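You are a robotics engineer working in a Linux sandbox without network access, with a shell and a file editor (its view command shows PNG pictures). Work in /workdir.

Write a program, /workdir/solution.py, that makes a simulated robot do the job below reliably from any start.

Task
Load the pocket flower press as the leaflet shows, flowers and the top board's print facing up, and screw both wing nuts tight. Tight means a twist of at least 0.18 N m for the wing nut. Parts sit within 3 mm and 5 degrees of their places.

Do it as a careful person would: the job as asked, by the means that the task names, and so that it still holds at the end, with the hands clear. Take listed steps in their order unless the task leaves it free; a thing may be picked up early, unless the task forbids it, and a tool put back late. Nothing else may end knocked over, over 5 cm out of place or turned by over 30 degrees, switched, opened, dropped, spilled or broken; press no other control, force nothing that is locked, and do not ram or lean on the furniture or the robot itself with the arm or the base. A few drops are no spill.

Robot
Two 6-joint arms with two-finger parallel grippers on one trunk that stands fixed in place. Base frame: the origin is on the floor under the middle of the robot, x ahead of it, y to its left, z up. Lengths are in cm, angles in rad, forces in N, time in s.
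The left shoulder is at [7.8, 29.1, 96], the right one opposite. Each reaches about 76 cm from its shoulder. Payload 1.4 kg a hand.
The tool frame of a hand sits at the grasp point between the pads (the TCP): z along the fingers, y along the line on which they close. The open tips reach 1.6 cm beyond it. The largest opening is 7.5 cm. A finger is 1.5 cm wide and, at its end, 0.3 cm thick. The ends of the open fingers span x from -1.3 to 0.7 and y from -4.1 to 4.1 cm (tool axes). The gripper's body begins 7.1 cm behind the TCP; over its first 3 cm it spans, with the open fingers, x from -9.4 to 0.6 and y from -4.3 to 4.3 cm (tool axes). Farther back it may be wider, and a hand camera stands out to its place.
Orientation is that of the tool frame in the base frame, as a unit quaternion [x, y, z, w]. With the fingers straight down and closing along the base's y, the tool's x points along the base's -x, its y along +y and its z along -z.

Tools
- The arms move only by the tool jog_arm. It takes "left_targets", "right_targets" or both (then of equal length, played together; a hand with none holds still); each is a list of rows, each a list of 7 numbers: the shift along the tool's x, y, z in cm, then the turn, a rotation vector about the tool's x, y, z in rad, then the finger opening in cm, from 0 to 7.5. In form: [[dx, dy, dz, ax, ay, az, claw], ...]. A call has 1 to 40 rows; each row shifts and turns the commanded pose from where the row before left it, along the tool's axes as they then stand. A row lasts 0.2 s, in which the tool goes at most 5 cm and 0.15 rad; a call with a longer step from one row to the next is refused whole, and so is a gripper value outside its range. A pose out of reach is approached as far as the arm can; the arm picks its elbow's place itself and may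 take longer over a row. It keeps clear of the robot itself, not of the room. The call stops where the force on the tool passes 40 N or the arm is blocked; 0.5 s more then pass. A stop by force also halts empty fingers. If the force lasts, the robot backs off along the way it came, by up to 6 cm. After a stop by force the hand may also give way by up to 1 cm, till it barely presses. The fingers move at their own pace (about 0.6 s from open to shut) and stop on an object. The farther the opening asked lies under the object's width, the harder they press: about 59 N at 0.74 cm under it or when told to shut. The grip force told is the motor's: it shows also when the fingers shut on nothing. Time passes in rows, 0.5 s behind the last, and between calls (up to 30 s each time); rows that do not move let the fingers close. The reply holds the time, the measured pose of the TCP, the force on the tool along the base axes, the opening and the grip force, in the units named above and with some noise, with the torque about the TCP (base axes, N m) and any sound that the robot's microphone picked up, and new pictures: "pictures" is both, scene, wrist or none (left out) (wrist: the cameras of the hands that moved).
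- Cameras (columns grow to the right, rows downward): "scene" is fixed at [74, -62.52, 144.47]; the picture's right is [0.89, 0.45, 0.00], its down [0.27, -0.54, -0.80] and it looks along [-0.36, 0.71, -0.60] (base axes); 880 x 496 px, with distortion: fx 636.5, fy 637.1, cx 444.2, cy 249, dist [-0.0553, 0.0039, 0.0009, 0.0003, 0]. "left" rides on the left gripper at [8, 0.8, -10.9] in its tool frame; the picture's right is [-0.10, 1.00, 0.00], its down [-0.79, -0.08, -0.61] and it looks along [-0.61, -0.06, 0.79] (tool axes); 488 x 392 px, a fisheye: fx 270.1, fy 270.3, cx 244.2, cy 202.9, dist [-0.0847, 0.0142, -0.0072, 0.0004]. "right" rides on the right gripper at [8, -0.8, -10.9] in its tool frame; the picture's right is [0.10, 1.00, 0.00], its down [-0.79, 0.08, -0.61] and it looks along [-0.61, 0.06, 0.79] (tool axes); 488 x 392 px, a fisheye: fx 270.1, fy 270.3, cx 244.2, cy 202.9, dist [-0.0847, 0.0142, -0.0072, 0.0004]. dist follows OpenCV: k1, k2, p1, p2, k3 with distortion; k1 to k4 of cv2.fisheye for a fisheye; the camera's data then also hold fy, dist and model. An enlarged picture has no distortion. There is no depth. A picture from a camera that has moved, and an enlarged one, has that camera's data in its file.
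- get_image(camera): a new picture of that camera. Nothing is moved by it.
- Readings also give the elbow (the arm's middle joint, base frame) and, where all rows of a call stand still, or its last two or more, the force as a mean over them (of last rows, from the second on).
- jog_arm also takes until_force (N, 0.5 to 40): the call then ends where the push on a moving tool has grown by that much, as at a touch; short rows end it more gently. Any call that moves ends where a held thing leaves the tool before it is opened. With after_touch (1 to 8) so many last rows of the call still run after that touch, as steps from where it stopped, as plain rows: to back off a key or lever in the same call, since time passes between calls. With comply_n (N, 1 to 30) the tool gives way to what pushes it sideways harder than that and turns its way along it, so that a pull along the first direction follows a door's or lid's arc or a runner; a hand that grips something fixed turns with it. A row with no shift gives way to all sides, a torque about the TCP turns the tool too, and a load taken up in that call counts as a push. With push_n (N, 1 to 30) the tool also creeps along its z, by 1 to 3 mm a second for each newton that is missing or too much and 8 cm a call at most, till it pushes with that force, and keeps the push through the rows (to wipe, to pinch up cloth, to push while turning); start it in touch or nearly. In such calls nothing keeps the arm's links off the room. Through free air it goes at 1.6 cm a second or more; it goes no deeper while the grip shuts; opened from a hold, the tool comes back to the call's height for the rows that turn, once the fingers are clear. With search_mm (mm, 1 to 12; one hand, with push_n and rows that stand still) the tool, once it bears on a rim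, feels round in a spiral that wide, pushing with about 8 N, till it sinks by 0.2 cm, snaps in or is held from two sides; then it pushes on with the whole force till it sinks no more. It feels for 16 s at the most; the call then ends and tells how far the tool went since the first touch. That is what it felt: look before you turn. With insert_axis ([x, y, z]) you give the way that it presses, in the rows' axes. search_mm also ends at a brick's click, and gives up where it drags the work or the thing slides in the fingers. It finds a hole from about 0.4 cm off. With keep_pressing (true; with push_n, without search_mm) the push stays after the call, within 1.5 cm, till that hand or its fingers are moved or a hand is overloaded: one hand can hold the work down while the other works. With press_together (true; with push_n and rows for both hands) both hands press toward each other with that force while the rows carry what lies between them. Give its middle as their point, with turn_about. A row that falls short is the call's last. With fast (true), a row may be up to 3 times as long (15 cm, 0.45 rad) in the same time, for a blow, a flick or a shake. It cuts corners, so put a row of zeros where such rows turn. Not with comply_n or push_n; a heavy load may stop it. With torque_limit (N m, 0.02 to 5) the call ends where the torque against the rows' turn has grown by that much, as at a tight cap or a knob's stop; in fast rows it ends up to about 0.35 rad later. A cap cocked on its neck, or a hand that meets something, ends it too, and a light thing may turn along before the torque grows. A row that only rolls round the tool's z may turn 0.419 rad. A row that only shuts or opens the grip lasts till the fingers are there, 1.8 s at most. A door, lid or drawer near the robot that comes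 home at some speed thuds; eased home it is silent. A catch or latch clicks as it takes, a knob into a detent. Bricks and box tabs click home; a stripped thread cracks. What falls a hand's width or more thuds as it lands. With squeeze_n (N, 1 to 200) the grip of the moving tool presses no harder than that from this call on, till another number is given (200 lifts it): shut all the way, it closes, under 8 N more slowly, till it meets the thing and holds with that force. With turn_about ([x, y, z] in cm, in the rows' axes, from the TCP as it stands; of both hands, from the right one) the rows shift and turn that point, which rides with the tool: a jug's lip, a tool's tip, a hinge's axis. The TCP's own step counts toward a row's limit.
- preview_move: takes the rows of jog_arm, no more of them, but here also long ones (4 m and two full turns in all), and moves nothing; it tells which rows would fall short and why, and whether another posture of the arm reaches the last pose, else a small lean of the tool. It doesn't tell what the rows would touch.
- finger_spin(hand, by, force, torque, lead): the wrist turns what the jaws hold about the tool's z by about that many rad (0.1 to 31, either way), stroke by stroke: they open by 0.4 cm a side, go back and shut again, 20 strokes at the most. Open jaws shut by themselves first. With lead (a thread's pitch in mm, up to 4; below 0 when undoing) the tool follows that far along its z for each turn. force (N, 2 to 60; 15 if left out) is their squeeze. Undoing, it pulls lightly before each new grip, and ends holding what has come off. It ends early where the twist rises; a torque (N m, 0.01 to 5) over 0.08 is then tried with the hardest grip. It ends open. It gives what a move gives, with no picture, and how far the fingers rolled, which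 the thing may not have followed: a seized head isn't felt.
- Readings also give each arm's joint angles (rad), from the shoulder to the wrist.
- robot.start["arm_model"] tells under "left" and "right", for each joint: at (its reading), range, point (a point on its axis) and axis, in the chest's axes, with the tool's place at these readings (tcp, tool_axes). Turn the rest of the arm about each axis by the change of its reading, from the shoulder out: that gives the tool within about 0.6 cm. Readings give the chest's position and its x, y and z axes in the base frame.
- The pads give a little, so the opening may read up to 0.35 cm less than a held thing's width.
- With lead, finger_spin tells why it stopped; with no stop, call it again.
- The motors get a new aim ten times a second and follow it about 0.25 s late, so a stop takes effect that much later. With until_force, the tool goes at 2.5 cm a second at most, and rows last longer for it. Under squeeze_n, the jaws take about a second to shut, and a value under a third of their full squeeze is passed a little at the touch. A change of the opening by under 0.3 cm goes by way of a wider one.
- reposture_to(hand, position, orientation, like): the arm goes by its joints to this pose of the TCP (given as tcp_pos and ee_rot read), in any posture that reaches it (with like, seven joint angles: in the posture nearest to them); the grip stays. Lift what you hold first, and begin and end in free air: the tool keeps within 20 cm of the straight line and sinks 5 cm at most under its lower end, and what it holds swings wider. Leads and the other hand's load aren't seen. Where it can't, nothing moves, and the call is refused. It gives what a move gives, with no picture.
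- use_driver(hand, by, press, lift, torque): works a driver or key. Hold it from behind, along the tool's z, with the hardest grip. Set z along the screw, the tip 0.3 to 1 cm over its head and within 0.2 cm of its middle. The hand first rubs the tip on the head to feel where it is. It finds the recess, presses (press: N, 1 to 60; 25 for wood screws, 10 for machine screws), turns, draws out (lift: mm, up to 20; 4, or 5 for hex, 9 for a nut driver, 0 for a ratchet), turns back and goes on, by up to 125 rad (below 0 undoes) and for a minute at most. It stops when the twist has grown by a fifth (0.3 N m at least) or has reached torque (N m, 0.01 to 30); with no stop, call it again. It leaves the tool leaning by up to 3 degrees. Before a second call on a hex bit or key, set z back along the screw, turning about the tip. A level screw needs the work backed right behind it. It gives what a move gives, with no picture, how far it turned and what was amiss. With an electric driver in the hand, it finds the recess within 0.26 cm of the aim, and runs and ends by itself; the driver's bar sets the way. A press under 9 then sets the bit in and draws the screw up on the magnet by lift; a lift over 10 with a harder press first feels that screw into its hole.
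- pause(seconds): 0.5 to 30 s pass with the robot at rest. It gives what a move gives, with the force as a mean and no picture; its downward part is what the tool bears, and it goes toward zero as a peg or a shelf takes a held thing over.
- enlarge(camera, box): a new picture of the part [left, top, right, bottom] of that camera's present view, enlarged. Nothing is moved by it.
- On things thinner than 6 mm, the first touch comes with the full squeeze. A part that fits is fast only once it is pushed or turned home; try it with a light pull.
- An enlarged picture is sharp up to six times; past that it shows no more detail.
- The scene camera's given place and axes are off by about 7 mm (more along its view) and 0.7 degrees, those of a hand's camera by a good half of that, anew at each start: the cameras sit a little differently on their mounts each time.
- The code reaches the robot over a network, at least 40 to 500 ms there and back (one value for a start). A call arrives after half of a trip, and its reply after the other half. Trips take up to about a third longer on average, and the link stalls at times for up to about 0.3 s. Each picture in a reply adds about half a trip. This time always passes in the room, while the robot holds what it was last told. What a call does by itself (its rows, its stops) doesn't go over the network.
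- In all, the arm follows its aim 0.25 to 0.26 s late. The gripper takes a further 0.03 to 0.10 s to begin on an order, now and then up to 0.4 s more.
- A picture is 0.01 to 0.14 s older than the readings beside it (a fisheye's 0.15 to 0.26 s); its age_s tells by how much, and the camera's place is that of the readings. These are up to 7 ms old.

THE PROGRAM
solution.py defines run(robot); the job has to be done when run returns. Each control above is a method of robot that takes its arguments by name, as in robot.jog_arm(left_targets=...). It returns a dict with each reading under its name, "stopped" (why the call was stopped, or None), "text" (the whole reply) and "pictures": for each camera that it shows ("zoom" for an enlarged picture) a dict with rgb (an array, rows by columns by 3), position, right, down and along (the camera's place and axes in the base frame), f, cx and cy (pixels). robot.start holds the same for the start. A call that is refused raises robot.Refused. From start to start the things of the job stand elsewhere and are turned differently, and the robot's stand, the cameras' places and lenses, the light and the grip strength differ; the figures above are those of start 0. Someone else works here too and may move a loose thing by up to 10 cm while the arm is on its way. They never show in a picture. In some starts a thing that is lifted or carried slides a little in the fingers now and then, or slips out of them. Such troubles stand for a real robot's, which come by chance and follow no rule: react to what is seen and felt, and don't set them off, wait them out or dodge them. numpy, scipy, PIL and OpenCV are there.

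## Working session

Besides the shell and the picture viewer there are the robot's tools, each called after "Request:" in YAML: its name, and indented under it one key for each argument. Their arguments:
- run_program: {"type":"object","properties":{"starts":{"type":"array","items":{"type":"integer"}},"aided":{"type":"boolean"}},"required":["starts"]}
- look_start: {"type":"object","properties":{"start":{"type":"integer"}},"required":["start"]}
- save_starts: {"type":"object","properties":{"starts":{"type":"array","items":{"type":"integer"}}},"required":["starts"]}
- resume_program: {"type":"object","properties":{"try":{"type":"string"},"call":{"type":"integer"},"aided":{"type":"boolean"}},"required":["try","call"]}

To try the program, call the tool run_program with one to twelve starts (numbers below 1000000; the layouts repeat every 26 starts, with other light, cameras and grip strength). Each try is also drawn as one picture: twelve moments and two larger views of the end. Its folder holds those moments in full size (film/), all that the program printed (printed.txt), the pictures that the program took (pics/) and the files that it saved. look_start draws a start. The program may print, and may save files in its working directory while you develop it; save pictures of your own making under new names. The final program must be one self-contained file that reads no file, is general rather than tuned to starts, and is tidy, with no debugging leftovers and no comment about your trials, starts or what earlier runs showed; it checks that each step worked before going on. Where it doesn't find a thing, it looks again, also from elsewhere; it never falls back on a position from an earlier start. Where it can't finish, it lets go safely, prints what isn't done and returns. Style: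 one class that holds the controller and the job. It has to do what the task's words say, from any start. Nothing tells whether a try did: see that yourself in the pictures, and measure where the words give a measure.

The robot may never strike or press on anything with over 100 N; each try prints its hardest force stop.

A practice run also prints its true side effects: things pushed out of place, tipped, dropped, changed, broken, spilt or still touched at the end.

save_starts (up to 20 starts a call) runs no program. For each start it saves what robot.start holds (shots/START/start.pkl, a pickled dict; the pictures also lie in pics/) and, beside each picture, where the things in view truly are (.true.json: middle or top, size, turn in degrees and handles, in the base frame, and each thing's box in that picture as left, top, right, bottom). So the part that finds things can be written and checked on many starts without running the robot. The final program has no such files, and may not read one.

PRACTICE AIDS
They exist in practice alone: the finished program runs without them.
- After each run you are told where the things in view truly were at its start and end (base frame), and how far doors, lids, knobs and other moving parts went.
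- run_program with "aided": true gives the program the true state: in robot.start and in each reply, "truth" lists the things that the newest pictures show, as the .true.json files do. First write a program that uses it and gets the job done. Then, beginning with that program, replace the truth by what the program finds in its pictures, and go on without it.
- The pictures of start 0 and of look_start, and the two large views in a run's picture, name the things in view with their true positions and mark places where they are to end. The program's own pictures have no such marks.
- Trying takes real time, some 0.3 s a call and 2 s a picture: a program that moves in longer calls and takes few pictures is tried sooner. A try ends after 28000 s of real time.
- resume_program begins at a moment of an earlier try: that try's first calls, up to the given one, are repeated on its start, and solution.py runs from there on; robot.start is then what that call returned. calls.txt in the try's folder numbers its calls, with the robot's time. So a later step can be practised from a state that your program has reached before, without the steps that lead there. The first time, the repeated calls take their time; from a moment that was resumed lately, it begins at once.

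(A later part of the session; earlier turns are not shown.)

```bash
cd /workdir; cat src/d_shapes.py src/e_find.py
```

```text
# The kit's measures in cm. Each shape's origin is the middle of its top face, x along its length.
TABLE = 76.0
LENGTH, WIDTH = 16.0, 5.2
HOLE_X, HOLE_RADIUS = 6.6, 0.385
BASE_TOP, BASE_PLATE, BOLT_HEIGHT, BOLT_RADIUS = 2.2, 1.4, 3.6, 0.3
REST_HEIGHT = 1.6
THICKNESS = {"fern": 0.4, "vent": 0.4, "daisy": 0.4, "board": 1.0}
FACES = {"fern": "fern", "vent": "plain", "daisy": "daisy", "board": "board"}
LAYERS = ["fern", "vent", "daisy", "vent", "board"]
WOOD_BEVEL, CARD_BEVEL = 0.1, 0.02
WASHER, WASHER_RADIUS = 0.4, 1.1
HUB, HUB_RADIUS, WING_HALF = 0.8, 0.68, 0.14
WING = np.array([(0.62, -0.65), (1.1, -0.37), (1.69, 0.31), (1.63, 0.9), (1.4, 1.07), (1.08, 1.02), (0.88, 0.9), (0.55, 0.0)])
LEAF_SPOTS, BARE_SPOTS = [(1.6, 0.75), (2.95, 0.9), (3.9, 0.0)], [(0.0, 0.9), (0.5, 1.3), (4.3, 1.3), (4.9, 0.8)]


def bolt_shape(eye, x, bare_from=0.0, weight=2.0):
    foot = np.array([x, 0.0, bare_from])
    tip = np.array([x, 0.0, BOLT_HEIGHT])
    away = tip - eye
    steep = abs(away[2]) > np.hypot(*away[:2])
    edges = [arc(tip - UP * 0.1, BOLT_RADIUS, 20, 0, weight, facing=away) if steep
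             else arc(tip, BOLT_RADIUS - 0.1, 16, 0, weight, facing=away, limit=0.4)]
    if np.hypot(*away[:2]) > 0.12 * abs(away[2]) and bare_from < BOLT_HEIGHT - 0.3:
        edges.append(cylinder_sides(eye, foot, BOLT_RADIUS, BOLT_HEIGHT - 0.1 - bare_from, weight / 2))
    return np.vstack(edges)


def press_shape(eye, top=np.eye(4), lid=True, washers=()):
    """The base with its feet and bolts, a stack on it whose top face lies at `top`, and washers at these ends."""
    stack = top[2, 3]
    plate = slab(eye - UP * stack, LENGTH, WIDTH, BASE_PLATE + stack, WOOD_BEVEL if stack < 0.1 or stack > 2 else CARD_BEVEL)
    upper = plate[:, 2] > -0.15
    feet = np.vstack([moved(slab(eye - foot, 2.2, 7.2, BASE_TOP - BASE_PLATE, WOOD_BEVEL, 0.2), frame(foot))
                      for foot in (np.array([x, 0.0, -BASE_PLATE]) for x in (-HOLE_X, HOLE_X))])
    body = prism([(-8.15, -2.75), (8.15, -2.75), (8.15, 2.75), (-8.15, 2.75)], -BASE_PLATE - 0.1, stack)
    edges = [moved(plate[upper & lid], top), moved(plate[~upper], frame(UP * stack)), unhidden(feet, eye, body) * np.r_[np.ones(10), 0.7]]
    for end in (-1, 1):
        seat = np.array([end * HOLE_X, 0, stack + WASHER])
        edges.append(arc(seat, WASHER_RADIUS, 30, 0, 1.5, facing=eye - seat, limit=-0.3) if end in washers
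                     else bolt_shape(eye, end * HOLE_X, stack))
    return np.vstack(edges)


def card_shape(eye, thickness=0.4, holes=(-HOLE_X, HOLE_X)):
    rims = [arc(np.array([x, 0.0, 0.0]), HOLE_RADIUS, 20, 0, 1.5, sense=-1) for x in holes]
    return np.vstack([slab(eye, LENGTH, WIDTH, thickness, WOOD_BEVEL if thickness > 0.5 else CARD_BEVEL), *rims])


def drum(radius, low, high, count=12):
    return np.vstack([arc(UP * height, radius, count)[:, :3] for height in (low, high)])


def drum_edges(eye, radius, height):
    return np.vstack([arc(np.zeros(3), radius, 48, 0, 0.8), arc(-UP * height, radius, 48, 0, 0.5, facing=eye, limit=0.3),
                      cylinder_sides(eye, -UP * height, radius, height, 0.7, 0.12)])


def washer_shape(eye, threaded=False):
    edges = drum_edges(eye, WASHER_RADIUS, WASHER)
    if threaded:
        return unhidden(edges, eye, prism(drum(BOLT_RADIUS + 0.05, 0, 0)[:12, :2], 0, 0.65))
    return np.vstack([edges, arc(np.zeros(3), 0.35, 16, 0, 1.5, sense=-1)])


def nut_shape(eye):
    """A wing nut; its origin is the middle of the hub's top, its x along the wings."""
    edges = [drum_edges(eye, HUB_RADIUS, HUB), arc(np.zeros(3), 0.33, 16, 0, 1.5, sense=-1)]
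    bodies = [prism(drum(HUB_RADIUS - 0.02, 0, 0)[:12, :2], 0.02 - HUB, -0.02)]
    near = np.copysign(WING_HALF, eye[1])
    for corners in (WING, WING[::-1] * [-1, 1]):
        planes = prism(corners, -WING_HALF, WING_HALF, (0, 2, 1))
        bodies.append(planes - [0, 0, 0, 0.02])
        for a, b, plane in zip(corners, np.roll(corners, -1, 0), planes):
            lit = plane[:3] @ eye > plane[3]
            edges += [line((a[0], y, a[1]), (b[0], y, b[1]), plane[:3], 0, weight, 0.11)
                      for y, weight in ([(near, 0.5), (-near, 1.0)] if lit else [(near, 1.0)])]
    return unhidden(np.vstack(edges), eye, *bodies)


def finger_shape(opening):
    """The fingers' outline in the tool frame, as the hand's camera sees it."""
    edges = []
    for side in (1, -1):
        def at(x, out, z):
            return x, side * (opening / 2 + out), z
        edges += [line(at(0.7, 0.215, 0.8), at(0.7, 0.5, -0.8), (0, side, 0), 0.0, 1, 0.11),
                  line(at(0.7, 0.69, -1.6), at(0.7, 2.02, -4.8), (0, side, 0), 0.3, 1, 0.19),
                  line(at(-1.346, 0, 0.8), at(-3.689, 0, -2.8), (0, -side, 0), 0.0, 1, 0.15),
                  line(at(0.7, -0.05, 1.17), at(0.7, 0.2, 1.17), (0, 0, 1), 0.0, 1, 0.049)]
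    return np.vstack(edges)


def hand_bodies(opening, margin):
    """Convex bodies in the tool frame that enclose the fingers and the gripper's front."""
    bodies = [box((-9.4, 0.7), (-6.3, 6.3), (-6.3 + margin, -11.0))]
    for side in (1, -1):
        inner = opening / 2 - margin
        rings = [box((-back - margin, 0.7 + margin), (side * inner, side * (opening / 2 + out + margin)), (z,))
                 for back, out, z in ((0.7, 0.3, 1.5 + margin), (2.8, 0.6, -1.3), (6.0, 2.3, -5.2), (7.0, 2.3, -7.0))]
        bodies += [np.vstack(pair) for pair in zip(rings, rings[1:])]
    return bodies


# A small part's outline, its origin's height over its underside, the height at which it is pinched, its width there,
# the ways it may be turned, and its bulk.
PARTS = {"washer": Record(shape=washer_shape, height=WASHER, spot=-WASHER / 2, width=2 * WASHER_RADIUS, turns=[np.eye(3)],
                          bodies=[drum(1.2, -0.45, 0.05)]),
         "nut": Record(shape=nut_shape, height=HUB, spot=0.0, width=2 * HUB_RADIUS, turns=[turn(UP * np.pi * k / 14) for k in range(14)],
                       bodies=[drum(0.76, -0.85, 0.05)] + [
                           np.array([(side * x * 1.04, y, z) for x, z in WING for y in (-0.22, 0.22)]) for side in (1, -1)])}


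def top_down(view, pose, xs, ys):
    """The picture as it falls on the xy plane of `pose` (rows along y), and where it is valid."""
    points = apply(pose, np.dstack([*np.meshgrid(xs, ys), np.zeros((len(ys), len(xs)))]))
    pixels = project(view, points)
    valid = np.all((pixels > 1) & (pixels < view.size - 2), -1) & ((points - view.pose[:3, 3]) @ view.pose[:3, 2] > 1)
    if view.hidden is not None:
        valid &= sample(view.hidden, pixels) < 0.05
    return tones(np.log(sample(view.image, pixels))), valid


def find_plates(view, middle, radius, length, width, grain=0.2, slack=0.2, count=10):
    """Level poses of plain-bordered rectangles round `middle`, best first, each with its score."""
    axis = np.arange(-radius, radius + grain / 2, grain)
    image, valid = top_down(view, frame(middle), axis, axis)
    valid = cv2.erode(valid.astype(np.float32), np.ones((5, 5)))
    image = cv2.GaussianBlur(image, (0, 0), 0.7)
    gy, gx = np.gradient(image, axis=(0, 1))
    xx, xy, yy = ((a * b).sum(2) for a, b in ((gx, gx), (gx, gy), (gy, gy)))
    usual = cv2.GaussianBlur(np.sqrt(xx + yy) * valid, (0, 0), 4 / grain) / (cv2.GaussianBlur(valid, (0, 0), 4 / grain) + 1e-6)
    floor = (0.5 * usual) ** 2 + 1e-5
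    layers = np.dstack([xx, xy, yy, floor])
    size, cells = len(axis), lambda cm: max(1, int(round(cm / grain)))
    best, best_yaw = np.zeros((size, size), np.float32), np.zeros((size, size), np.float32)

    def pair(edge, busy, span, gap):
        """Scores of two parallel edges that run along the rows, `gap` apart, with plain bands inside them."""
        edge, calm = (cv2.blur(a, (cells(span) | 1, 1)) for a in (edge, 1 - busy))
        calm = cv2.blur(calm, (1, cells(0.4) | 1))
        sides = [cv2.dilate(edge * np.roll(calm, s * cells(0.7), 0), np.ones((2 * cells(slack + 0.01 * gap) + 1, 1))) for s in (1, -1)]
        return np.roll(sides[0], -cells(gap / 2), 0), np.roll(sides[1], cells(gap / 2), 0)

    for yaw in np.radians(np.arange(-90, 90, 3)):
        spin = cv2.getRotationMatrix2D(((size - 1) / 2, (size - 1) / 2), np.degrees(yaw), 1.0)
        xx, xy, yy, floor = cv2.split(cv2.warpAffine(layers, spin, (size, size)))
        shown = cv2.warpAffine(valid, spin, (size, size))
        c, s = np.float32(np.cos(yaw)), np.float32(np.sin(yaw))
        along = c * c * xx + 2 * c * s * xy + s * s * yy
        across, floor = xx + yy - along, floor + 1e-9
        busy = (xx + yy) / (xx + yy + floor) * shown + 0.4 * (1 - shown)
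        blind = 0.3 * (1 - shown)
        sides = pair(across / (across + 3 * along + floor) * shown + blind, busy, length - 1.5, width)
        ends = pair((along / (along + 3 * across + floor) * shown + blind).T.copy(), busy.T.copy(), width - 1.2, length)
        score = np.maximum(sides[0] * sides[1], 0) ** 0.3 * np.maximum(ends[0] * ends[1], 0).T ** 0.2
        score = cv2.warpAffine(score, spin, (size, size), flags=cv2.WARP_INVERSE_MAP | cv2.INTER_LINEAR)
        score = cv2.blur(score, (2 * cells(slack) + 1,) * 2)
        best_yaw[score > best] = yaw
        best = np.maximum(best, score)
    x, y = np.meshgrid(axis, axis)
    best[np.hypot(x, y) > radius - length / 2] = 0
    found = []
    while len(found) < count and best.max() > 0:
        at = np.unravel_index(best.argmax(), best.shape)
        yaw = best_yaw[at]
        found.append(Record(pose=level(middle + np.array([x[at], y[at], 0]), yaw), score=float(best[at])))
        dx, dy = x - x[at], y - y[at]
        best[(np.abs(dx * np.cos(yaw) + dy * np.sin(yaw)) < length / 2) & (np.abs(dy * np.cos(yaw) - dx * np.sin(yaw)) < width * 0.75)] = 0
    return found


def print_shares(view, pose):
    """How much of a plate's face is greener or yellower than its own border, and how dark the board's leaves show."""
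    xs, ys = np.arange(-5.4, 5.5, 0.1), np.arange(-2.3, 2.31, 0.1)
    patch, valid = top_down(view, pose, xs, ys)
    rim = np.abs(ys) > 2.05
    valid = valid[~rim] & valid[rim].all(0)
    if valid.mean() < 0.3:
        return None
    border = ndimage.median_filter(np.median(patch[rim], 0), (11, 1), mode="nearest")
    light, red, yellow = (patch[~rim] - border)[valid].T
    x, y = (np.abs(a[valid]) for a in np.meshgrid(xs, ys[~rim]))
    leaf, bare = (np.any([np.hypot(x - a, y - b) < 0.25 for a, b in spots], 0) for spots in (LEAF_SPOTS, BARE_SPOTS))
    leaves = np.percentile(light[bare], 40) - np.percentile(light[leaf], 60) if leaf.any() and bare.any() else 0.0
    return Record(green=np.mean((red < -0.2) & (light < -0.1)), yellow=np.mean((yellow > 0.7) & (red > 0)), leaves=leaves,
                  plain=np.mean((np.abs(red) < 0.15) & (np.abs(yellow) < 0.2)), border=np.median(border, 0))


def plate_shape(kind):
    return press_shape if kind == "press" else (lambda eye: card_shape(eye, THICKNESS[kind]))


def face_kind(view, pose):
    """Which print a plate's face bears; "plain" for bare wood or card."""
    face = print_shares(view, pose)
    if face is None:
        return None
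    if face.green > 0.22:
        return "fern"
    if face.yellow > 0.05 and face.border[2] < 0.25:
        return "daisy"
    if face.border[2] > 0.12:
        return "board" if face.leaves > 0.2 else "plain" if face.plain > 0.88 else None
    return None


def marks_seen(fit):
    """The share of a fit's holes or bolts that lies on edges."""
    marks = fit.outline[:, 10] > 1 if fit.quality else np.zeros(0, bool)
    return fit.near[marks].mean() if marks.any() else 0.0


def identify(view, guess, spread):
    """Name and place the plate that lies about at `guess`, or return None."""
    fits = {kind: fit_shape([view], plate_shape(kind), guess, spread, (10, 4, 3)) for kind in ("press", "vent", "board")}
    best = max(fits, key=lambda kind: fits[kind].quality + 0.3 * marks_seen(fits[kind]))
    face = face_kind(view, fits[best].pose)
    kind = ("press" if best == "press" else "vent") if face == "plain" else face
    fit = fits.get(kind, fits["vent"])
    if kind is None or marks_seen(fit) < 0.6 or fit.quality < (0.55 if kind == "vent" else 0.42):
        return None
    return Record(kind=kind, pose=fit.pose, merit=(fit.quality + marks_seen(fit)) * min(1.0, 0.5 + fit.shown))


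def match_shape(view, shape, middle, radius, turns, grain=0.06):
    """Poses round `middle` at which a small shape, turned in one of the given ways, lies on edges; with their scores."""
    span = int(2.8 / grain)
    axis = np.arange(-int(radius / grain) - span, int(radius / grain) + span + 1) * grain
    image, valid = top_down(view, frame(middle), axis, axis)
    gy, gx = np.gradient(cv2.GaussianBlur(image, (0, 0), 1.0), axis=(0, 1))
    xx, xy, yy = ((a * b).sum(2) for a, b in ((gx, gx), (gx, gy), (gy, gy)))
    scale = cv2.erode(valid.astype(np.float32), np.ones((5, 5))) / (xx + yy + 0.025 ** 2)
    fields = [cv2.GaussianBlur(field * scale, (0, 0), 0.7) for field in (xx - yy, 2 * xy)]
    eye, scores = view.pose[:3, 3] - middle, []
    for rotation in turns:
        outline = moved(shape(eye @ rotation), frame(rotation=rotation))
        spots, ahead = ((eye + (points - eye) * eye[2] / (eye[2] - points[:, 2:]))[:, :2]
                        for points in (outline[:, :3], outline[:, :3] + 0.01 * outline[:, 3:6]))
        angle = 2 * np.arctan2(*(ahead - spots).T[::-1])
        cells = np.clip(np.round(spots / grain).astype(int) + span, 0, 2 * span)
        score = 0.0
        for field, wanted in zip(fields, (-np.cos(angle), -np.sin(angle))):
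            kernel = np.zeros((2 * span + 1,) * 2, np.float32)
            np.add.at(kernel, (cells[:, 1], cells[:, 0]), wanted * outline[:, 10] / outline[:, 10].sum())
            score = score + cv2.filter2D(field, -1, kernel)
        scores.append(score[span:-span, span:-span])
    best, which = np.max(scores, 0), np.argmax(scores, 0)
    rows, columns = np.nonzero((best == cv2.dilate(best, np.ones((21, 21)))) & (best > 0.3))
    return [Record(pose=frame(middle + [axis[span + column], axis[span + row], 0], turns[which[row, column]]), score=best[row, column])
            for row, column in zip(rows, columns)]


def find_parts(view, kind, middle, radius, tile=4.0):
    """The upright washers or nuts that a picture shows round a point, best first."""
    steps = np.arange(-np.ceil(radius / tile / 2 - 0.5), np.ceil(radius / tile / 2 - 0.5) + 1) * 2 * tile
    middles = [middle + [x, y, 0] for x in steps for y in steps if np.hypot(x, y) < radius + tile]
    matches = [match for at in middles for match in match_shape(view, PARTS[kind].shape, at, tile, PARTS[kind].turns)]
    found = []
    for match in sorted(matches, key=lambda match: -match.score)[:8]:
        fit = fit_shape([view], PARTS[kind].shape, match.pose, [0.8, 0.8, 1.2, 0.02, 0.02, 0.15], (8, 4, 3))
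        new = all(np.linalg.norm((fit.pose - other.pose)[:2, 3]) > 1 for other in found)
        if new and fit.quality + match.score > 1.12 and fit.shown > 0.7:
            found.append(Record(kind=kind, pose=fit.pose, merit=fit.quality + match.score))
    return sorted(found, key=lambda part: -part.merit)
```

```bash
cd /workdir; cat src/g_core.py
```

```text
FRICTION = np.array([4.5, 14.0, 10.0, 6.0, 8.0, 6.5]) / 1000    # rad by which each joint trails its command
PLAY = 0.0031                                                   # rad of slack between the first motor and the arm
OPEN = 7.5
CARRY = 86.0                                                    # tool height that clears everything on the table
CARD_SQUEEZE, PART_SQUEEZE, HOLD_SQUEEZE = 8.0, 30.0, 20.0
NUT_OPEN = 5.5
LEAD, NEARLY_DOWN = 0.1, 0.05                                   # the thread's pitch; the gap under a nut that calls for care
TIGHT, VERY_TIGHT = 0.36, 0.56                                  # N m as read, of which up to 0.1 is the wrist's friction
PINCH = np.array([0.1, 0.0, 1.15])                              # where the pads hold a small part, in tool axes


class Unfinished(Exception):
    """A step of the job that could not be done."""


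class Slipped(Exception):
    """What a hand carried has left its fingers."""


class FlowerPress:
    """Drives both arms and loads the press."""

    def __init__(self, robot):
        self.robot = robot
        self.left, self.right = self.arms = [self.make_arm(robot.start, side) for side in ("left", "right")]
        self.seen, self.loose = [], []
        self.press = None
        self.top = np.eye(4)
        self.washers = set()
        self.wings = {}
        self.home = None
        self.parts_near = self.polar(self.right, 0.33, 49, TABLE)

    @property
    def stack(self):
        return self.top[2, 3]

    # ---- arm state -------------------------------------------------------------------------------------------

    @staticmethod
    def make_arm(start, side):
        arm = arm_geometry(start["arm_model"][side], np.array(start["chest position"]))
        arm.side, arm.hub = side, arm.points[0] * [1, 1, 0]
        arm.read, arm.swivel, arm.aim = arm.at.copy(), arm.at[0], arm.at.copy()
        arm.opening = arm.width = min(start[side + "_width"], OPEN)
        arm.camera = make_view(start["pictures"][side])
        arm.given_mount = arm.mount = inverse(arm.tool) @ arm.camera.pose
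        arm.offsets, arm.zoom, arm.calibrated, arm.held = np.zeros(6), 1.0, False, None
        return arm

    @staticmethod
    def linked(arm):
        """The motors' readings, with the first joint where its slack has left it."""
        return np.r_[arm.swivel, arm.read[1:]]

    def tool(self, arm):
        """Where the tool truly is."""
        return forward(arm, self.linked(arm) + arm.offsets)

    @staticmethod
    def aimed(arm):
        return forward(arm, arm.aim + arm.offsets)

    @staticmethod
    def margin(arm, pose):
        """How far the joints stay from their limits at a true tool pose; negative if it is out of reach."""
        joints, margin = joints_for(arm, pose)
        return min(margin, joints_for(arm, forward(arm, joints - arm.offsets))[1])

    @staticmethod
    def note_joints(arm, joints):
        arm.read = joints
        arm.swivel = np.clip(arm.swivel, joints[0] - PLAY, joints[0] + PLAY)

    def note_readings(self, reply):
        weights = np.r_[[80.0] * 3, [800.0] * 3]
        for arm in self.arms:
            joints = np.array(reply[arm.side + "_joint angles"])[JOINTS]
            pose, jacobian = forward(arm, joints, True)
            told = frame(reply[arm.side + "_tcp_pos"], Rotation.from_quat(reply[arm.side + "_ee_rot"]).as_matrix())
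            rows = jacobian * weights[:, None]
            finer = np.linalg.solve(rows.T @ rows + np.eye(6) * 1700 ** 2, rows.T @ (difference(told, pose) * weights))
            self.note_joints(arm, joints + finer)
            arm.width, arm.twist = reply[arm.side + "_width"], reply[arm.side + "_torque"][2]

    # ---- motion ----------------------------------------------------------------------------------------------

    @staticmethod
    def rows_between(arm, start, aim):
        """The fewest rows that lead from one joint aim to the next, each as its aim and its step."""
        for count in itertools.count(1):
            aims = np.linspace(start, aim, count + 1)
            poses = [forward(arm, joints) for joints in aims]
            steps = [step_between(*pair) for pair in zip(poses, poses[1:])]
            if all(np.linalg.norm(step[:3]) < 4.8 and np.linalg.norm(step[3:]) < 0.146 for step in steps):
                return list(zip(aims[1:], steps))

    def jog(self, arm, aims, openings=None, **options):
        """Send joint aims (as the motors read them), one a row. Returns False if the robot stopped early."""
        openings = np.clip(np.broadcast_to(arm.opening if openings is None else openings, len(aims)), 0, OPEN)
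        plan, start = [], arm.aim
        for aim, opening in zip(aims, openings):
            plan += [(*row, float(opening)) for row in self.rows_between(arm, start, aim)]
            start = aim
        for first in range(0, len(plan), 40):
            rows = []
            for aim, step, opening in plan[first:first + 40]:
                rows.append([*step.tolist(), opening])
                arm.swivel = np.clip(arm.swivel, aim[0] - PLAY - FRICTION[0], aim[0] + PLAY + FRICTION[0])
                arm.aim, arm.opening = aim, opening
            reply = self.robot.jog_arm(**{arm.side + "_targets": rows}, **options)
            self.note_readings(reply)
            stopped = reply["stopped"] or "out of reach" in reply["text"]
            if stopped:
                arm.aim = arm.read.copy()
            if arm.held and arm.opening == 0 and (arm.width < arm.held.width - 0.6 or "left the tool" in reply["text"]):
                raise Slipped()
            if stopped:
                return False
        return True

    @staticmethod
    def led(start, path):
        """Aims that lead each joint along a path by its friction."""
        aims, lead = [], np.zeros(6)
        for before, joints in zip([start] + path, path):
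            lead = np.clip(lead + (joints - before) / 0.004, -1, 1)
            aims.append(joints + lead * FRICTION)
        return aims

    def follow(self, arm, path, openings=None):
        """Take the joints along a path and ease off at the end."""
        aims = self.led(arm.read, path)
        if np.ndim(openings):
            openings = [*openings, openings[-1], openings[-1]]
        return self.jog(arm, aims + [aims[-1], path[-1]], openings)

    @staticmethod
    def trim(arm):
        """At rest in free air the command lies within friction of the readings; draw the record of it that way."""
        arm.aim = arm.aim - 0.6 * np.clip(arm.aim - arm.read, -2 * FRICTION, 2 * FRICTION)
        return True

    @staticmethod
    def line_to(arm, start, goal, pace=1.0):
        """Joint aims that take the tool along a straight line, starting and ending gently."""
        end = joints_for(arm, goal)[0] - arm.offsets
        first, last = forward(arm, start), forward(arm, end)
        way = difference(last, first)
        size = max(np.linalg.norm(way[:3]) / 2.5, np.linalg.norm(way[3:]) / 0.08, np.abs(end - start).max() / 0.085)
        shares = np.linspace(0, 1, int(np.ceil(size / pace + 0.5)) + 1)[1:]
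        aims = []
        for share in shares ** 2 * (3 - 2 * shares):
            rough = start + (end - start) * share
            joints, margin = joints_for(arm, frame(first[:3, 3] + way[:3] * share, forward(arm, rough)[:3, :3]))
            aims.append(joints if margin > 0 else rough)
        return aims

    def move(self, arm, *goals, opening=None, pace=1.0):
        """Go through true tool poses in straight lines."""
        path = [arm.read]
        for goal in goals:
            path += self.line_to(arm, path[-1], goal, pace)
        return self.follow(arm, path[1:], opening)

    @staticmethod
    def wound(arm, pose, axis, angle):
        """The joint aim for a tool pose turned clockwise about the upright through a point."""
        return joints_for(arm, level(axis, -angle) @ frame(-axis) @ pose)[0] - arm.offsets

    def jacobian_at(self, arm, point):
        """The true tool pose, and how the joints shift a point of the tool and turn it."""
        pose, jacobian = forward(arm, self.linked(arm) + arm.offsets, True)
        jacobian[:3] += np.cross(jacobian[3:].T, apply(pose, point) - pose[:3, 3]).T
        return pose, jacobian

    def feel_down(self, arm, point, depth, radius, twist=0.0, rows=26):
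        """Sink while the wrist circles a point of the tool, so that a hole there finds the bolt under it."""
        pose, jacobian = self.jacobian_at(arm, point)
        sink = joints_for(arm, shifted(pose, -UP * depth))[0] - joints_for(arm, pose)[0]
        wrist, path = np.linalg.inv(jacobian[[0, 1, 5]][:, 3:]), []
        for row in range(1, rows + 1):
            size, angle = min(row / (0.6 * rows), 1.0, (rows - row) / 2), row * 1.1
            sway = wrist @ [radius * np.cos(angle), radius * np.sin(angle), twist * np.sin(0.62 * angle)]
            path.append(arm.read + sink * min(1.25 * row / rows, 1.0) + np.r_[0, 0, 0, sway * size])
        self.follow(arm, path)

    def settle(self, arm, goal, point=(0, 0, 0), tolerance=(0.05, 0.15, 0.02, 0.005), tries=10):
        """Nudge the joints until a point of the tool is at its goal.

        `tolerance` is sideways and upward (cm), then of tilt and heading (rad). The wrist takes the small errors.
        """
        scale = np.array(tolerance)[[0, 0, 1, 2, 2, 3]]
        effort, drift, point = np.ones(6), np.zeros(6), frame(point)
        for _ in range(tries):
            pose, jacobian = self.jacobian_at(arm, point[:3, 3])
            error = difference(goal @ point, pose @ point) / scale
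            if np.abs(error).max() < 1:
                return True
            weights = np.where(np.abs(error) < 0.7, [2, 2, 0.3, 0.3, 0.3, 1], [2, 2, 1, 1, 1, 1])
            rows = jacobian / scale[:, None] * weights[:, None]
            change = np.linalg.solve(rows.T @ rows + np.diag([60, 20, 20, 10, 10, 10]) ** 2, rows.T @ (error * weights))
            active = np.abs(change) > [0.004, 0.003, 0.004, 0.0008, 0.0008, 0.002]
            rows = rows * active
            change = np.linalg.solve(rows.T @ rows + np.eye(6) * 25, rows.T @ (error * weights))
            if np.abs(change).max() > 0.2:
                return False
            before, end = arm.read, arm.read + change
            if active[0]:
                end[0] = arm.swivel + change[0] + PLAY * np.sign(change[0])
            push = end + np.sign(change) * FRICTION * effort * active
            if not self.jog(arm, [push - drift, push - drift, end - drift]):
                return False
            drift[1:4] += np.where(np.abs(arm.read - end) > 0.007, 0.8 * (arm.read - end), 0.0)[1:4]
            done = (arm.read - before)[active] / (end - before)[active]
            effort[active] *= np.where(done < 0.4, 1.3, np.where(done > 1.6, 0.7, 1.0))
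        return False

    def grip(self, arm, opening, squeeze=None):
        options = {} if squeeze is None else {"squeeze_n": squeeze}
        self.jog(arm, [arm.aim] * 3, opening, **options)

    @staticmethod
    def bearing(arm, point):
        """Direction and distance of a point from the arm's upright axis."""
        way = np.asarray(point)[:2] - arm.hub[:2]
        return np.arctan2(way[1], way[0]), np.hypot(*way)

    @staticmethod
    def polar(arm, bearing, distance, height):
        return arm.hub + [distance * np.cos(bearing), distance * np.sin(bearing), height]

    def leaning(self, arm, position, heading, pitch=0.0, roll=0.0):
        """The most upright hand pose at a position that the arm reaches, or None."""
        for lean in np.arange(pitch, np.radians(56), 0.04):
            pose = hand_pose(position, heading, lean, roll)
            if self.margin(arm, pose) > 0.08:
                return pose
        return None

    def within_reach(self, arm, pose):
        """The pose, drawn toward the arm's axis as far as needed to reach it."""
        inward = unit((arm.hub - pose[:3, 3]) * [1, 1, 0])
        for step in np.arange(0, 25, 0.5):
            if self.margin(arm, shifted(pose, inward * step)) > 0.03:
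                return shifted(pose, inward * step)
        return pose

    def travel(self, arm, goal, opening=None):
        """Go to a pose over the things on the table; a wide swing is made with the arm drawn in."""
        def raised(pose):
            return self.within_reach(arm, shifted(pose, UP * max(0.0, CARRY - pose[2, 3])))

        start = self.aimed(arm)
        if np.linalg.norm((goal - start)[:2, 3]) < 2.0:
            return self.move(arm, goal, opening=opening)
        (first, near), (last, far) = self.bearing(arm, start[:3, 3]), self.bearing(arm, goal[:3, 3])
        stops = [raised(start)] if start[2, 3] < CARRY - 0.5 else []
        if abs(last - first) > 0.35:
            halfway = forward(arm, (arm.aim + joints_for(arm, goal)[0]) / 2)
            distance = max(min(near, far) - 16 * min(abs(last - first), 0.7), 27.0)
            stops.append(self.within_reach(arm, frame(self.polar(arm, (first + last) / 2, distance, max(CARRY + 1, halfway[2, 3])), halfway[:3, :3])))
        stops += [raised(goal), goal] if goal[2, 3] < CARRY - 0.5 else [goal]
        return self.move(arm, *stops, opening=opening) and self.trim(arm)

    def park(self, arm):
        bearing = 0.3 if arm is self.left else -0.7
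        self.travel(arm, hand_pose(self.polar(arm, bearing, 25, 96), bearing))

    # ---- seeing ----------------------------------------------------------------------------------------------

    def posed(self, arm, view):
        """Give a hand's picture the place and focal length that the calibration now tells."""
        view.tool = forward(arm, view.joints + arm.offsets)
        view.pose, view.focal = view.tool @ arm.mount, view.given_focal * arm.zoom
        return view

    def look(self, arm, points=None, mask_load=True):
        """A picture from the hand's camera, enlarged round the points, with the hand and its load masked."""
        area = None
        if points is not None:
            camera = Record(**{**vars(arm.camera), "pose": self.tool(arm) @ arm.mount})
            pixels = np.clip(project(camera, points), 0, camera.size)
            middle, half = (pixels.min(0) + pixels.max(0)) / 2, max(np.ptp(pixels, axis=0).max() / 2, 42)
            area = [*np.maximum(middle - half, 0).tolist(), *np.minimum(middle + half, camera.size).tolist()]
        reply = self.robot.enlarge(camera=arm.side, box=area) if area else self.robot.get_image(camera=arm.side)
        view = make_view(reply["pictures"]["zoom" if area else arm.side])
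        self.note_joints(arm, joints_for(arm, view.pose @ inverse(arm.given_mount))[0])
        view.joints, view.given_focal, view.opening = self.linked(arm), view.focal, arm.width
        self.posed(arm, view)
        for body in hand_bodies(arm.width, 0.12 if arm.calibrated else 0.3):
            cover(view, apply(view.tool, body))
        if arm.held and mask_load:
            self.mask_load(arm, view)
        return view

    @staticmethod
    def mask_load(arm, view):
        for body in arm.held.bodies:
            cover(view, apply(view.tool @ arm.held.pose, body))

    def fit(self, view, shape, guess, spread, reaches):
        return fit_shape([view], shape, guess, spread, reaches)

    def fit_fingers(self, arm, view):
        bare = Record(**{**vars(view), "pose": np.eye(4), "hidden": None})
        return self.fit(bare, lambda eye: finger_shape(view.opening), inverse(arm.mount), [0.5] * 3 + [0.001] * 3, (16, 5, 3))

    @staticmethod
    def plates_in(view, middle, radius, rough=False, height=2.1):
        """Every plate of the kit that a picture shows round a point, about so high over the table."""
        spread = [0.6, 0.4, 0.6, 0.06, 0.06, 0.05] if rough else [0.5, 0.4, 0.5, 0.015, 0.015, 0.04]
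        middle = np.r_[middle[:2], TABLE + height]
        candidates = find_plates(view, middle, radius, LENGTH, WIDTH, slack=0.3 if rough else 0.2, count=9)
        found = (identify(view, candidate.pose, spread) for candidate in candidates if candidate.score > 0.22)
        return [plate for plate in found if plate]

    def remember(self, plates):
        for plate in sorted(plates, key=lambda plate: -plate.merit):
            if all(np.linalg.norm((plate.pose - other.pose)[:2, 3]) > 4.0 for other in self.seen):
                self.seen.append(plate)

    def lookout(self, arm, bearing, pitch=0.3):
        """A wide picture of the table from above, with the arm drawn in."""
        self.travel(arm, hand_pose(self.polar(arm, bearing, 33, 98), bearing, pitch))
        return self.look(arm)

    # ---- calibration -----------------------------------------------------------------------------------------

    def adjust(self, arm, fingers, sightings, target, spread):
        """Solve for joint offsets, camera mount, focal length and the target's level pose from matched edges."""
        def equations(fit, noise):
            weights = np.sqrt(fit.near * fit.outline[:, 10]) / noise
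            basis, triangle = np.linalg.qr(fit.slopes * weights[:, None])
            return triangle, basis.T @ (fit.miss * weights)

        def residuals(x):
            mount, place = nudged(arm.given_mount, x[6:12]), target @ level([x[13], x[14], 0], x[15])
            parts = [x / prior]
            for (triangle, miss), fit in finger_terms:
                parts.append(triangle @ np.r_[step_between(fit.pose, inverse(mount)), x[12] - np.log(fit.zoom)] - miss)
            for (triangle, miss), whiten, view, fit in sight_terms:
                seen = inverse(forward(arm, view.joints + x[:6]) @ mount) @ place
                parts.append(whiten @ (triangle @ np.r_[step_between(fit.relative, seen), x[12] - np.log(fit.zoom)] - miss))
            return np.concatenate(parts)

        prior = np.r_[[0.03] * 5, 0.06, 0.4, 0.4, 0.6, [0.007] * 3, 0.015, spread]
        finger_terms, sight_terms = [(equations(fit, 1.0), fit) for fit in fingers], []
        for view, fit in sightings:
            triangle, miss = equations(fit, 1.5)
            pose, jacobian = forward(arm, view.joints + arm.offsets, True)
            jacobian[:3] += np.cross(jacobian[3:].T, fit.pose[:3, 3] - pose[:3, 3]).T
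            wobble = triangle[:, :6] @ np.kron(np.eye(2), fit.pose[:3, :3].T) @ jacobian * 0.001
            whiten = np.linalg.inv(np.linalg.cholesky(np.eye(7) + wobble @ wobble.T))
            sight_terms.append(((triangle, miss), whiten, view, fit))
        start = np.r_[arm.offsets, step_between(arm.given_mount, arm.mount), np.log(arm.zoom), 0, 0, 0]
        result = least_squares(residuals, start, x_scale=prior, loss="soft_l1", f_scale=2.0, max_nfev=15)
        x = result.x
        arm.offsets, arm.mount, arm.zoom = x[:6], nudged(arm.given_mount, x[6:12]), np.exp(x[12])
        misfit = np.sqrt(np.mean(result.fun[16 + 7 * len(fingers):].reshape(-1, 7) ** 2, 1))
        return target @ level([x[13], x[14], 0], x[15]), misfit

    def viewpoint(self, arm, target, swing, pitch, roll, distance, sight=(-0.33, 0, 1)):
        """A hand pose from which the target shows along `sight` (tool axes), or None if the arm can't get there."""
        heading = self.bearing(arm, target)[0] + swing
        for lean in np.arange(pitch, 0.7, 0.05):
            pose = hand_pose((0, 0, 0), heading, lean, roll)
            pose[:3, 3] = target - apply(pose, np.array([8.0, 0, -11]) + distance * unit(np.array(sight)))
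            pose[2, 3] = max(pose[2, 3], CARRY)
            if self.margin(arm, pose) > 0.1:
                return pose
        return None

    def press_outline(self, eye):
        return press_shape(eye, self.top, washers=self.washers)

    def sight_press(self, view, guess, spread, rough):
        """Fit the press near a guess; a rough guess is first improved by looking for its rectangle."""
        guesses = [guess]
        if rough:
            plates = find_plates(view, guess[:3, 3] + UP * self.stack, 15, LENGTH, WIDTH, 0.15, 0.35, 2)
            guesses = [level(plate.pose[:3, 3] - UP * self.stack, yaw_of(guess) + wrap(yaw_of(plate.pose) - yaw_of(guess), np.pi))
                       for plate in plates] + guesses
        fits = [self.fit(view, self.press_outline, guess, spread, (24, 10, 4) if rough else (14, 6, 4)) for guess in guesses]
        fit = max(fits, key=lambda fit: fit.quality + marks_seen(fit))
        return fit if fit.quality > 0.45 and fit.quality + marks_seen(fit) > 1.05 else None

    def calibrate(self, arm):
        """Find the arm's joint offsets and its camera's true mount and lens from views of the press and the fingers."""
        def stamped(view, fit):
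            fit.zoom, fit.relative = arm.zoom, inverse(view.pose) @ fit.pose
            return fit

        known = any(other.calibrated for other in self.arms)
        target = level(np.r_[self.press[:2, 3], TABLE + BASE_TOP], yaw_of(self.press))
        spread = [0.2, 0.2, 0.02] if known else [3.0, 3.0, 0.2]
        place, sightings, fingers = target, [], []
        for swing, pitch, roll, distance in ((0, 0.1, 0, 27), (0, 0.5, 0, 30), (-0.9, 0.2, 0.2, 24), (-0.4, 0.1, -0.25, 23),
                                             (0.1, 0.25, 0.25, 22), (0.7, 0.15, -0.1, 25), (0.3, 0.3, 0.1, 26), (0, 0, 0, 22)):
            mirror = 1 if arm is self.left else -1
            pose = self.viewpoint(arm, place[:3, 3], swing * mirror, pitch, roll * mirror, distance)
            if pose is None:
                continue
            self.travel(arm, pose, OPEN)
            if not fingers:
                view = self.look(arm, apply(self.tool(arm), box((0.7,), (-6.5, 6.5), (2, -5))))
                fingers = [stamped(view, fit) for fit in [self.fit_fingers(arm, view)] if fit.quality > 0.6]
            rough = len(sightings) < 3
            margin = 4.0 if not sightings else 1.5
            view = self.look(arm, apply(place, box((-8 - margin, 8 + margin), (-3 - margin, 3 + margin), (0, 3))))
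            fit = self.sight_press(view, place, [0.6] * 3 + [0.05] * 3 if rough else [0.4] * 3 + [0.02] * 3, rough)
            if fit:
                sightings.append((view, stamped(view, fit)))
                place, misfit = self.adjust(arm, fingers, sightings, target, spread)
        for _ in range(2):
            views = [self.posed(arm, view) for view, _ in sightings]
            fits = [self.sight_press(view, place, [0.1] * 3 + [0.003] * 3, False) for view in views]
            sightings = [(view, stamped(view, fit)) for view, fit in zip(views, fits) if fit]
            if len(sightings) < 5 or not fingers:
                return False
            place, misfit = self.adjust(arm, fingers, sightings, target, spread)
        self.press, arm.calibrated, arm.misfit = place, np.sum(misfit < 2.5) >= 5, misfit
        return arm.calibrated

    def calibrate_right(self):
        for _ in range(3):
            self.park(self.left)
            done = self.calibrate(self.right)
            self.park(self.right)
            if done:
                return
            self.locate_press(self.left)
        raise Unfinished("the right hand's camera could not be set by the press")

    def survey(self):
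        """Find the press, calibrate both arms on it and note where the plates lie."""
        arm, views = self.left, []
        self.park(self.right)
        for bearing in (-0.55, -0.8, -0.25, 0.1):
            views.append(self.lookout(arm, bearing))
            plates = self.plates_in(views[-1], self.polar(arm, bearing, 45, 0), 34, rough=True)
            for press in sorted((plate for plate in plates if plate.kind == "press"), key=lambda plate: -plate.merit):
                self.press = press.pose
                if self.calibrate(arm):
                    self.remember(self.plates_in(self.posed(arm, views[-1]), self.polar(arm, bearing, 48, 0), 38))
                    return self.calibrate_right()
        raise Unfinished("the base of the press was not found")
```

```bash
cd /workdir; cat src/h_cards.py
```

```text
    # ---- keeping track of the press --------------------------------------------------------------------------

    def facing(self, arm, pose):
        """The same plate pose with its x pointing away from the arm."""
        away = np.cos(yaw_of(pose) - self.bearing(arm, pose[:3, 3])[0]) >= 0
        return pose if away else pose @ level((0, 0, 0), np.pi)

    def press_box(self, margin):
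        return apply(self.press, box((-8 - margin, 8 + margin), (-2.6 - margin, 2.6 + margin), (-1, BOLT_HEIGHT)))

    def note_press(self, pose):
        yaw = yaw_of(self.press)
        self.press = level(np.r_[pose[:2, 3], TABLE + BASE_TOP], yaw + wrap(yaw_of(pose) - yaw, np.pi))

    def check_press(self, view):
        """Fit the press at its known place in a picture that shows all of it."""
        fit = self.sight_press(view, self.press, [0.4, 0.4, 0.1, 0.003, 0.003, 0.04], False)
        fit = fit or self.sight_press(view, self.press, [0.8, 0.8, 0.15, 0.005, 0.005, 0.06], True)
        if fit is None or fit.shown < 0.7:
            return False
        self.note_press(fit.pose)
        return True

    def locate_press(self, arm):
        """Look at the press from above, and for it if it isn't where it stood. Returns the picture that shows it."""
        for swing, distance in ((0, 24), (-0.4, 30), (0.4, 30), (0, 34), (-0.7, 26), (0.7, 26)):
            sight = (-0.2, 0.55 * np.sign(arm.hub[1]), 1) if arm.held else (-0.33, 0, 1)
            pose = self.viewpoint(arm, self.press[:3, 3], swing, 0.1, 0, distance, sight)
            if pose is None:
                continue
            self.travel(arm, pose)
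            for _ in range(2):
                view = self.look(arm, self.press_box(1.5))
                if self.check_press(view):
                    return view
                wide = self.look(arm)
                plates = find_plates(wide, self.press[:3, 3] + UP * self.stack, 26, LENGTH, WIDTH, count=8)
                fits = [self.sight_press(wide, shifted(plate.pose, -UP * self.stack), [0.5, 0.4, 0.15, 0.005, 0.005, 0.04], False)
                        for plate in plates if plate.score > 0.2]
                fits = [fit for fit in fits if fit and fit.shown > 0.8 and (marks_seen(fit) > 0.6 or self.washers)]
                if not fits:
                    break
                self.note_press(max(fits, key=lambda fit: fit.quality + marks_seen(fit)).pose)
        raise Unfinished("the press was lost from sight")

    # ---- cards and top board ---------------------------------------------------------------------------------

    def search(self, kind):
        """Look over the table until a plate of this kind shows."""
        bearings = (0.25, -0.1, -0.5, -0.85, 0.55) if kind in ("daisy", "board") else (-0.55, -0.8, -0.3, 0.1, -1.05)
        for pitch in (0.3, 0.55, 0.05):
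            for bearing in bearings:
                view = self.lookout(self.left, bearing, pitch)
                for height in (2.1, 0.6):
                    plates = self.plates_in(view, self.polar(self.left, bearing, 40 + 25 * pitch, 0), 38, pitch != 0.3, height)
                    self.remember(plate for plate in plates
                                  if plate.kind == kind or np.linalg.norm((plate.pose - self.press)[:2, 3]) > 3)
                    if any(plate.kind == kind for plate in self.seen):
                        return
        raise Unfinished(f"the {kind} was not found")

    @staticmethod
    def holding(spot, pitch, depth, heading=0.0, roll=0.0):
        """The tool pose that has a spot between the pads and the shorter fingertip `depth` below it."""
        pose = hand_pose((0, 0, 0), heading, pitch, roll)
        along = 1.6 - (depth - 0.62 * np.sin(pitch)) / np.cos(pitch)
        return shifted(pose, spot - apply(pose, (0, 0, along)))

    def plan_card_grip(self, arm, card, thickness, fallen):
        """The plainest way to take a card: the pose to come down in, the pose to close in and the card's pose then.

        Far cards are taken near their end with a leaning hand. One that lies far across the arm's line is turned on
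        its rest as the fingers close, which keeps the wrist over the way that the arm came by.
        """
        bearing, distance = self.bearing(arm, card[:3, 3])
        across = wrap(bearing - yaw_of(card))
        side, press, best = np.sign(across), self.facing(arm, self.press), None
        depth = 0.15 + thickness / 2 if fallen else 0.6 + thickness / 8
        for pitch, roll, slant, back in itertools.product(np.radians(range(9, 56, 3)), (0, 0.1, 0.19), (0, 0.26, 0.47), (2.5, 4, 5.5, 6.3, 7)):
            stray = max(0.0, abs(across) - slant - 0.35) * (distance > 55)
            cost = np.degrees(pitch + 2 * max(0.0, pitch - 0.65) + 1.5 * roll + 0.9 * slant + 4 * stray) + 2.0 * back
            if (roll and fallen) or back > 7.3 - 2 * slant or (best and cost > best.cost):
                continue
            spot, dip = np.array([-back, 0, -thickness / 2]), depth + 0.45 * WIDTH * np.sin(roll)
            turned = card @ level((0, 0, 0), side * slant)
            first = card @ self.holding(spot, pitch, dip, side * slant, side * roll)
            last = turned @ self.holding(spot, pitch, dip, 0, side * roll)
            at_pick = min(self.margin(arm, first), self.margin(arm, shifted(first, UP * 2)) + 0.04)
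            at_press = min(self.margin(arm, shifted(press @ inverse(turned) @ last, UP * height)) for height in (0, 5))
            cost += 60 * max(0.0, 0.3 - at_pick) + 100 * max(0.0, 0.15 - at_pick) + 30 * max(0.0, 0.7 - at_press)
            if min(at_pick, at_press) > 0.05 and (best is None or cost < best.cost):
                best = Record(cost=cost, first=first, last=last, card=turned, slant=slant, pitch=pitch, roll=roll, back=back)
        return best

    def sight_card(self, arm, kind, guess):
        """The pose of a card that lies near `guess`, level or aslant, or None; and whether it showed closely."""
        def merit(fit):
            return fit.quality + marks_seen(fit)

        view = self.look(arm, apply(guess, box((-10, 10), (-4.5, 4.5), (0, -1))))
        spread = [0.7, 0.5, 0.5, 0.025, 0.025, 0.04]
        fit = self.fit(view, plate_shape(kind), guess, spread, (36, 16, 6, 4))
        if merit(fit) < 1.5:
            plates = find_plates(view, np.r_[guess[:2, 3], TABLE + 1.6], 13, LENGTH, WIDTH, 0.15, 0.45, 2)
            aslant = [self.fit(view, plate_shape(kind), start @ frame(rotation=turn(np.array([roll, 0, 0]))),
                               [1.0, 0.6, 1.0, 0.15, 0.08, 0.06], (30, 14, 6, 4))
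                      for start in [plate.pose for plate in plates] + [guess] for roll in (-0.3, 0, 0.3)]
            aslant = max(aslant, key=merit)
            flat = self.fit(view, plate_shape(kind), level(aslant.pose[:3, 3], yaw_of(aslant.pose)), spread, (16, 6, 4))
            fit = aslant if merit(aslant) > max(merit(fit), merit(flat)) + 0.15 else max(fit, flat, key=merit)
        if fit.quality > 0.45 and marks_seen(fit) > 0.6 and face_kind(view, fit.pose) in (FACES[kind], None):
            return fit.pose, True
        wide = self.look(arm)
        poses = [plate.pose for height in (2.1, 0.6) for plate in self.plates_in(wide, guess[:3, 3], 22, height=height) if plate.kind == kind]
        return min(poses, key=lambda pose: np.linalg.norm((pose - guess)[:2, 3]), default=None), False

    @staticmethod
    def resting(card, thickness):
        """A measured pose put right by what the card can lie on, and whether the card is off its rest."""
        if card[2, 2] < 0.998:
            return shifted(card, UP * max(0.0, TABLE + thickness - card[2, 3])), True
        on_table = card[2, 3] - thickness < TABLE + REST_HEIGHT / 2
        return level(np.r_[card[:2, 3], TABLE + thickness if on_table else card[2, 3]], yaw_of(card)), on_table

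    def let_go(self, arm, opening=OPEN):
        """Open the fingers and lift the hand clear."""
        arm.held = None
        self.grip(arm, opening)
        here = self.tool(arm)
        self.move(arm, self.within_reach(arm, shifted(here, UP * 2)), self.within_reach(arm, shifted(here, UP * max(CARRY + 1 - here[2, 3], 2.5))))

    def put_back(self, arm):
        """Return what the hand may still hold to where it was taken."""
        goal, middle = arm.held.origin @ inverse(arm.held.pose), arm.held.pose[:3, 3]
        self.travel(arm, self.within_reach(arm, shifted(goal, UP * 1.2)))
        self.settle(arm, shifted(goal, UP * 1.2), middle, (0.06, 0.2, 0.03, 0.03), 6)
        self.feel_down(arm, middle, 1.3, 0.1, rows=16)

    def take_card(self, arm, kind):
        """Grip a card across its width and lift it. Returns whether the fingers closed on it."""
        if not any(plate.kind == kind for plate in self.seen):
            self.search(kind)
        plate = max((plate for plate in self.seen if plate.kind == kind), key=lambda plate: plate.merit)
        self.seen = [other for other in self.seen if other is not plate]
        card, steady, thickness = plate.pose, False, THICKNESS[kind]
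        for _ in range(5):
            card, fallen = self.resting(self.facing(arm, card), thickness)
            grip = self.plan_card_grip(arm, card, thickness, fallen)
            if grip is None:
                raise Unfinished(f"the {kind} lies out of reach")
            if steady:
                break
            self.travel(arm, self.within_reach(arm, shifted(grip.first, UP * 6)), OPEN)
            guess, (card, closely) = card, self.sight_card(arm, kind, card)
            if card is None:
                return False
            steady = closely and np.linalg.norm((card - guess)[:2, 3]) < 2.0
        self.grip_used = grip
        self.move(arm, shifted(grip.first, UP * 2), opening=WIDTH + 1.5 if fallen and not grip.slant else OPEN)
        self.settle(arm, shifted(grip.first, UP * 2), tolerance=(0.2, 0.5, 0.02, 0.015), tries=3)
        self.move(arm, grip.first, pace=0.5)
        self.settle(arm, grip.first, tolerance=(0.25, 0.15, 0.02, 0.02), tries=5)
        if grip.slant:
            path = self.line_to(arm, arm.read, grip.last, 0.3)
            self.follow(arm, path, np.linspace(OPEN, WIDTH + 1.0, len(path)))
            self.settle(arm, grip.last, tolerance=(0.25, 0.15, 0.02, 0.02), tries=3)
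        self.grip(arm, 0.0, CARD_SQUEEZE)
        if not WIDTH - 0.4 < arm.width < WIDTH + 0.08:
            self.let_go(arm)
            self.seen.append(Record(kind=kind, pose=grip.card, merit=9.0))
            return False
        arm.held = Record(kind=kind, pose=inverse(self.tool(arm)) @ grip.card, origin=grip.card, width=WIDTH,
                          bodies=[box((-8.1, 8.1), (-2.7, 2.7), (0.05, -thickness - 0.05))])
        self.move(arm, shifted(grip.last, UP * 1.5), self.within_reach(arm, shifted(grip.last, UP * 6)), pace=0.7)
        return True

    def see_card(self, arm, also=()):
        """Measure how the card lies in the fingers. Returns the picture with the card masked, or None if it's gone."""
        held = arm.held
        view = self.look(arm, np.vstack([apply(self.tool(arm) @ held.pose, held.bodies[0] * 1.12), *also]), mask_load=False)
        for spread, reaches in (([0.3, 0.2, 0.3, 0.03, 0.05, 0.02], (20, 6, 4)), ([0.8, 0.3, 0.8, 0.06, 0.2, 0.08], (80, 40, 12, 4))):
            fit = self.fit(view, plate_shape(held.kind), view.tool @ held.pose, spread, reaches)
            if arm.width > WIDTH - 0.6 and fit.quality > 0.5 and fit.quality + marks_seen(fit) > 0.95:
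                held.pose = inverse(view.tool) @ fit.pose
                self.mask_load(arm, view)
                return view
        return None

    def lower_card(self, arm, goal, press):
        """Bring the card down over the bolts; `goal` is the tool's pose as they just meet. Returns whether it went on."""
        middle = arm.held.pose[:3, 3]
        self.move(arm, shifted(goal, UP * 0.45), pace=0.5)
        self.settle(arm, shifted(goal, UP * 0.35), middle, (0.06, 0.15, 0.015, 0.005), tries=7)
        self.feel_down(arm, middle, apply(self.tool(arm), middle)[2] - apply(goal, middle)[2] + 1.1, 0.13, 0.008)
        if self.see_card(arm) is None:
            return False
        holes = apply(inverse(press) @ self.tool(arm) @ arm.held.pose, box((-HOLE_X, HOLE_X), (0,), (-THICKNESS[arm.held.kind],)))
        self.holes = holes - [[-HOLE_X, 0, BOLT_HEIGHT], [HOLE_X, 0, BOLT_HEIGHT]]
        return holes[:, 2].max() < BOLT_HEIGHT - 0.35

    def thread_card(self, arm):
        """Pass the held card over both bolts and lower it onto the stack. Returns False if that could not be done."""
        thickness = THICKNESS[arm.held.kind]

        def tool_for(height, ahead=0.0):
            return press @ frame((ahead, 0, height + thickness)) @ inverse(arm.held.pose)

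        for _ in range(6):
            press = self.press = self.facing(arm, self.press)
            eye = apply(inverse(arm.held.pose), arm.mount[:3, 3])
            hidden_from = -8 + (-8 - eye[0]) * (BOLT_HEIGHT + 1.3 - self.stack) / (eye[2] + thickness)
            self.travel(arm, self.within_reach(arm, tool_for(BOLT_HEIGHT + 1.3, np.clip(-3.5 - hidden_from, 0, 4.5))))
            view = self.see_card(arm, [self.press_box(0.8)])
            if view is None:
                return False
            fit = self.fit(view, self.press_outline, press, [0.2, 0.2, 0.15, 0.008, 0.008, 0.005], (16, 6, 4))
            self.near_fit = (press, fit)
            if fit.quality < 0.5 or np.abs(step_between(press, fit.pose)[[0, 1, 5]] / [0.4, 0.4, 0.017]).max() > 1:
                self.move(arm, self.within_reach(arm, tool_for(BOLT_HEIGHT + 4.0)))
                self.locate_press(arm)
                continue
            press = fit.pose
            if self.lower_card(arm, tool_for(BOLT_HEIGHT), press):
                tips = apply(inverse(arm.held.pose), box((-0.6, 0.65), (-WIDTH / 2, WIDTH / 2), (1.6,)))
                self.move(arm, tool_for(min(self.stack + max(0.1 - thickness - tips[:, 2].min(), 0.2), BOLT_HEIGHT - 0.4)), pace=0.3)
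                return True
            self.move(arm, shifted(self.tool(arm), UP * 2.5), pace=0.5)
        return False

    def layer_is_on(self, arm, kind):
        """Whether a card of this kind now lies flat on the stack; if so, it is the stack's new top."""
        below, self.top = self.top, frame(UP * (self.stack + THICKNESS[kind]))
        near = np.linalg.norm((self.tool(arm) - self.press)[:2, 3]) < 9
        view = near and self.look(arm, self.press_box(1.5))
        if not (near and self.check_press(view)):
            view = self.locate_press(arm)
        base = self.fit(view, lambda eye: press_shape(eye, self.top, lid=False), self.press, [0.1, 0.1, 0.1, 0.006, 0.006, 0.006], (6, 4))
        card = self.fit(view, lambda eye: card_shape(eye, THICKNESS[kind], ()), base.pose @ self.top, [0.2, 0.2, 0.3, 0.02, 0.03, 0.02], (12, 4))
        lie = inverse(base.pose) @ card.pose
        self.top_fit = (base.pose @ self.top, card, face_kind(view, card.pose))
        flat = np.abs(apply(lie, box((-8, 8), (0,), (0,)))[:, 2] - self.stack).max() < 0.35
        if not (flat and card.quality > 0.5 and face_kind(view, card.pose) == FACES[kind]):
            self.top = below
            return False
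        card = self.fit(view, lambda eye: card_shape(eye, THICKNESS[kind], ()), base.pose @ self.top, [0.08, 0.08, 0.01, 0.001, 0.001, 0.008], (6, 4))
        lie = inverse(base.pose) @ card.pose
        self.note_press(base.pose)
        self.top = level(np.r_[lie[:2, 3], self.stack], yaw_of(lie))
        return True

    def lay(self, kind):
        arm = self.left
        for _ in range(9):
            try:
                if not self.take_card(arm, kind):
                    continue
                if self.see_card(arm) is None or not self.thread_card(arm):
                    self.put_back(arm)
            except Slipped:
                pass
            left_at = self.tool(arm) @ arm.held.pose
            self.let_go(arm)
            if np.linalg.norm((left_at - self.press)[:2, 3]) < 6 and self.layer_is_on(arm, kind):
                return
            self.seen.append(Record(kind=kind, pose=level(np.r_[left_at[:2, 3], TABLE + 2.0], yaw_of(left_at)), merit=9.0))
        raise Unfinished(f"the {kind} could not be laid")
```

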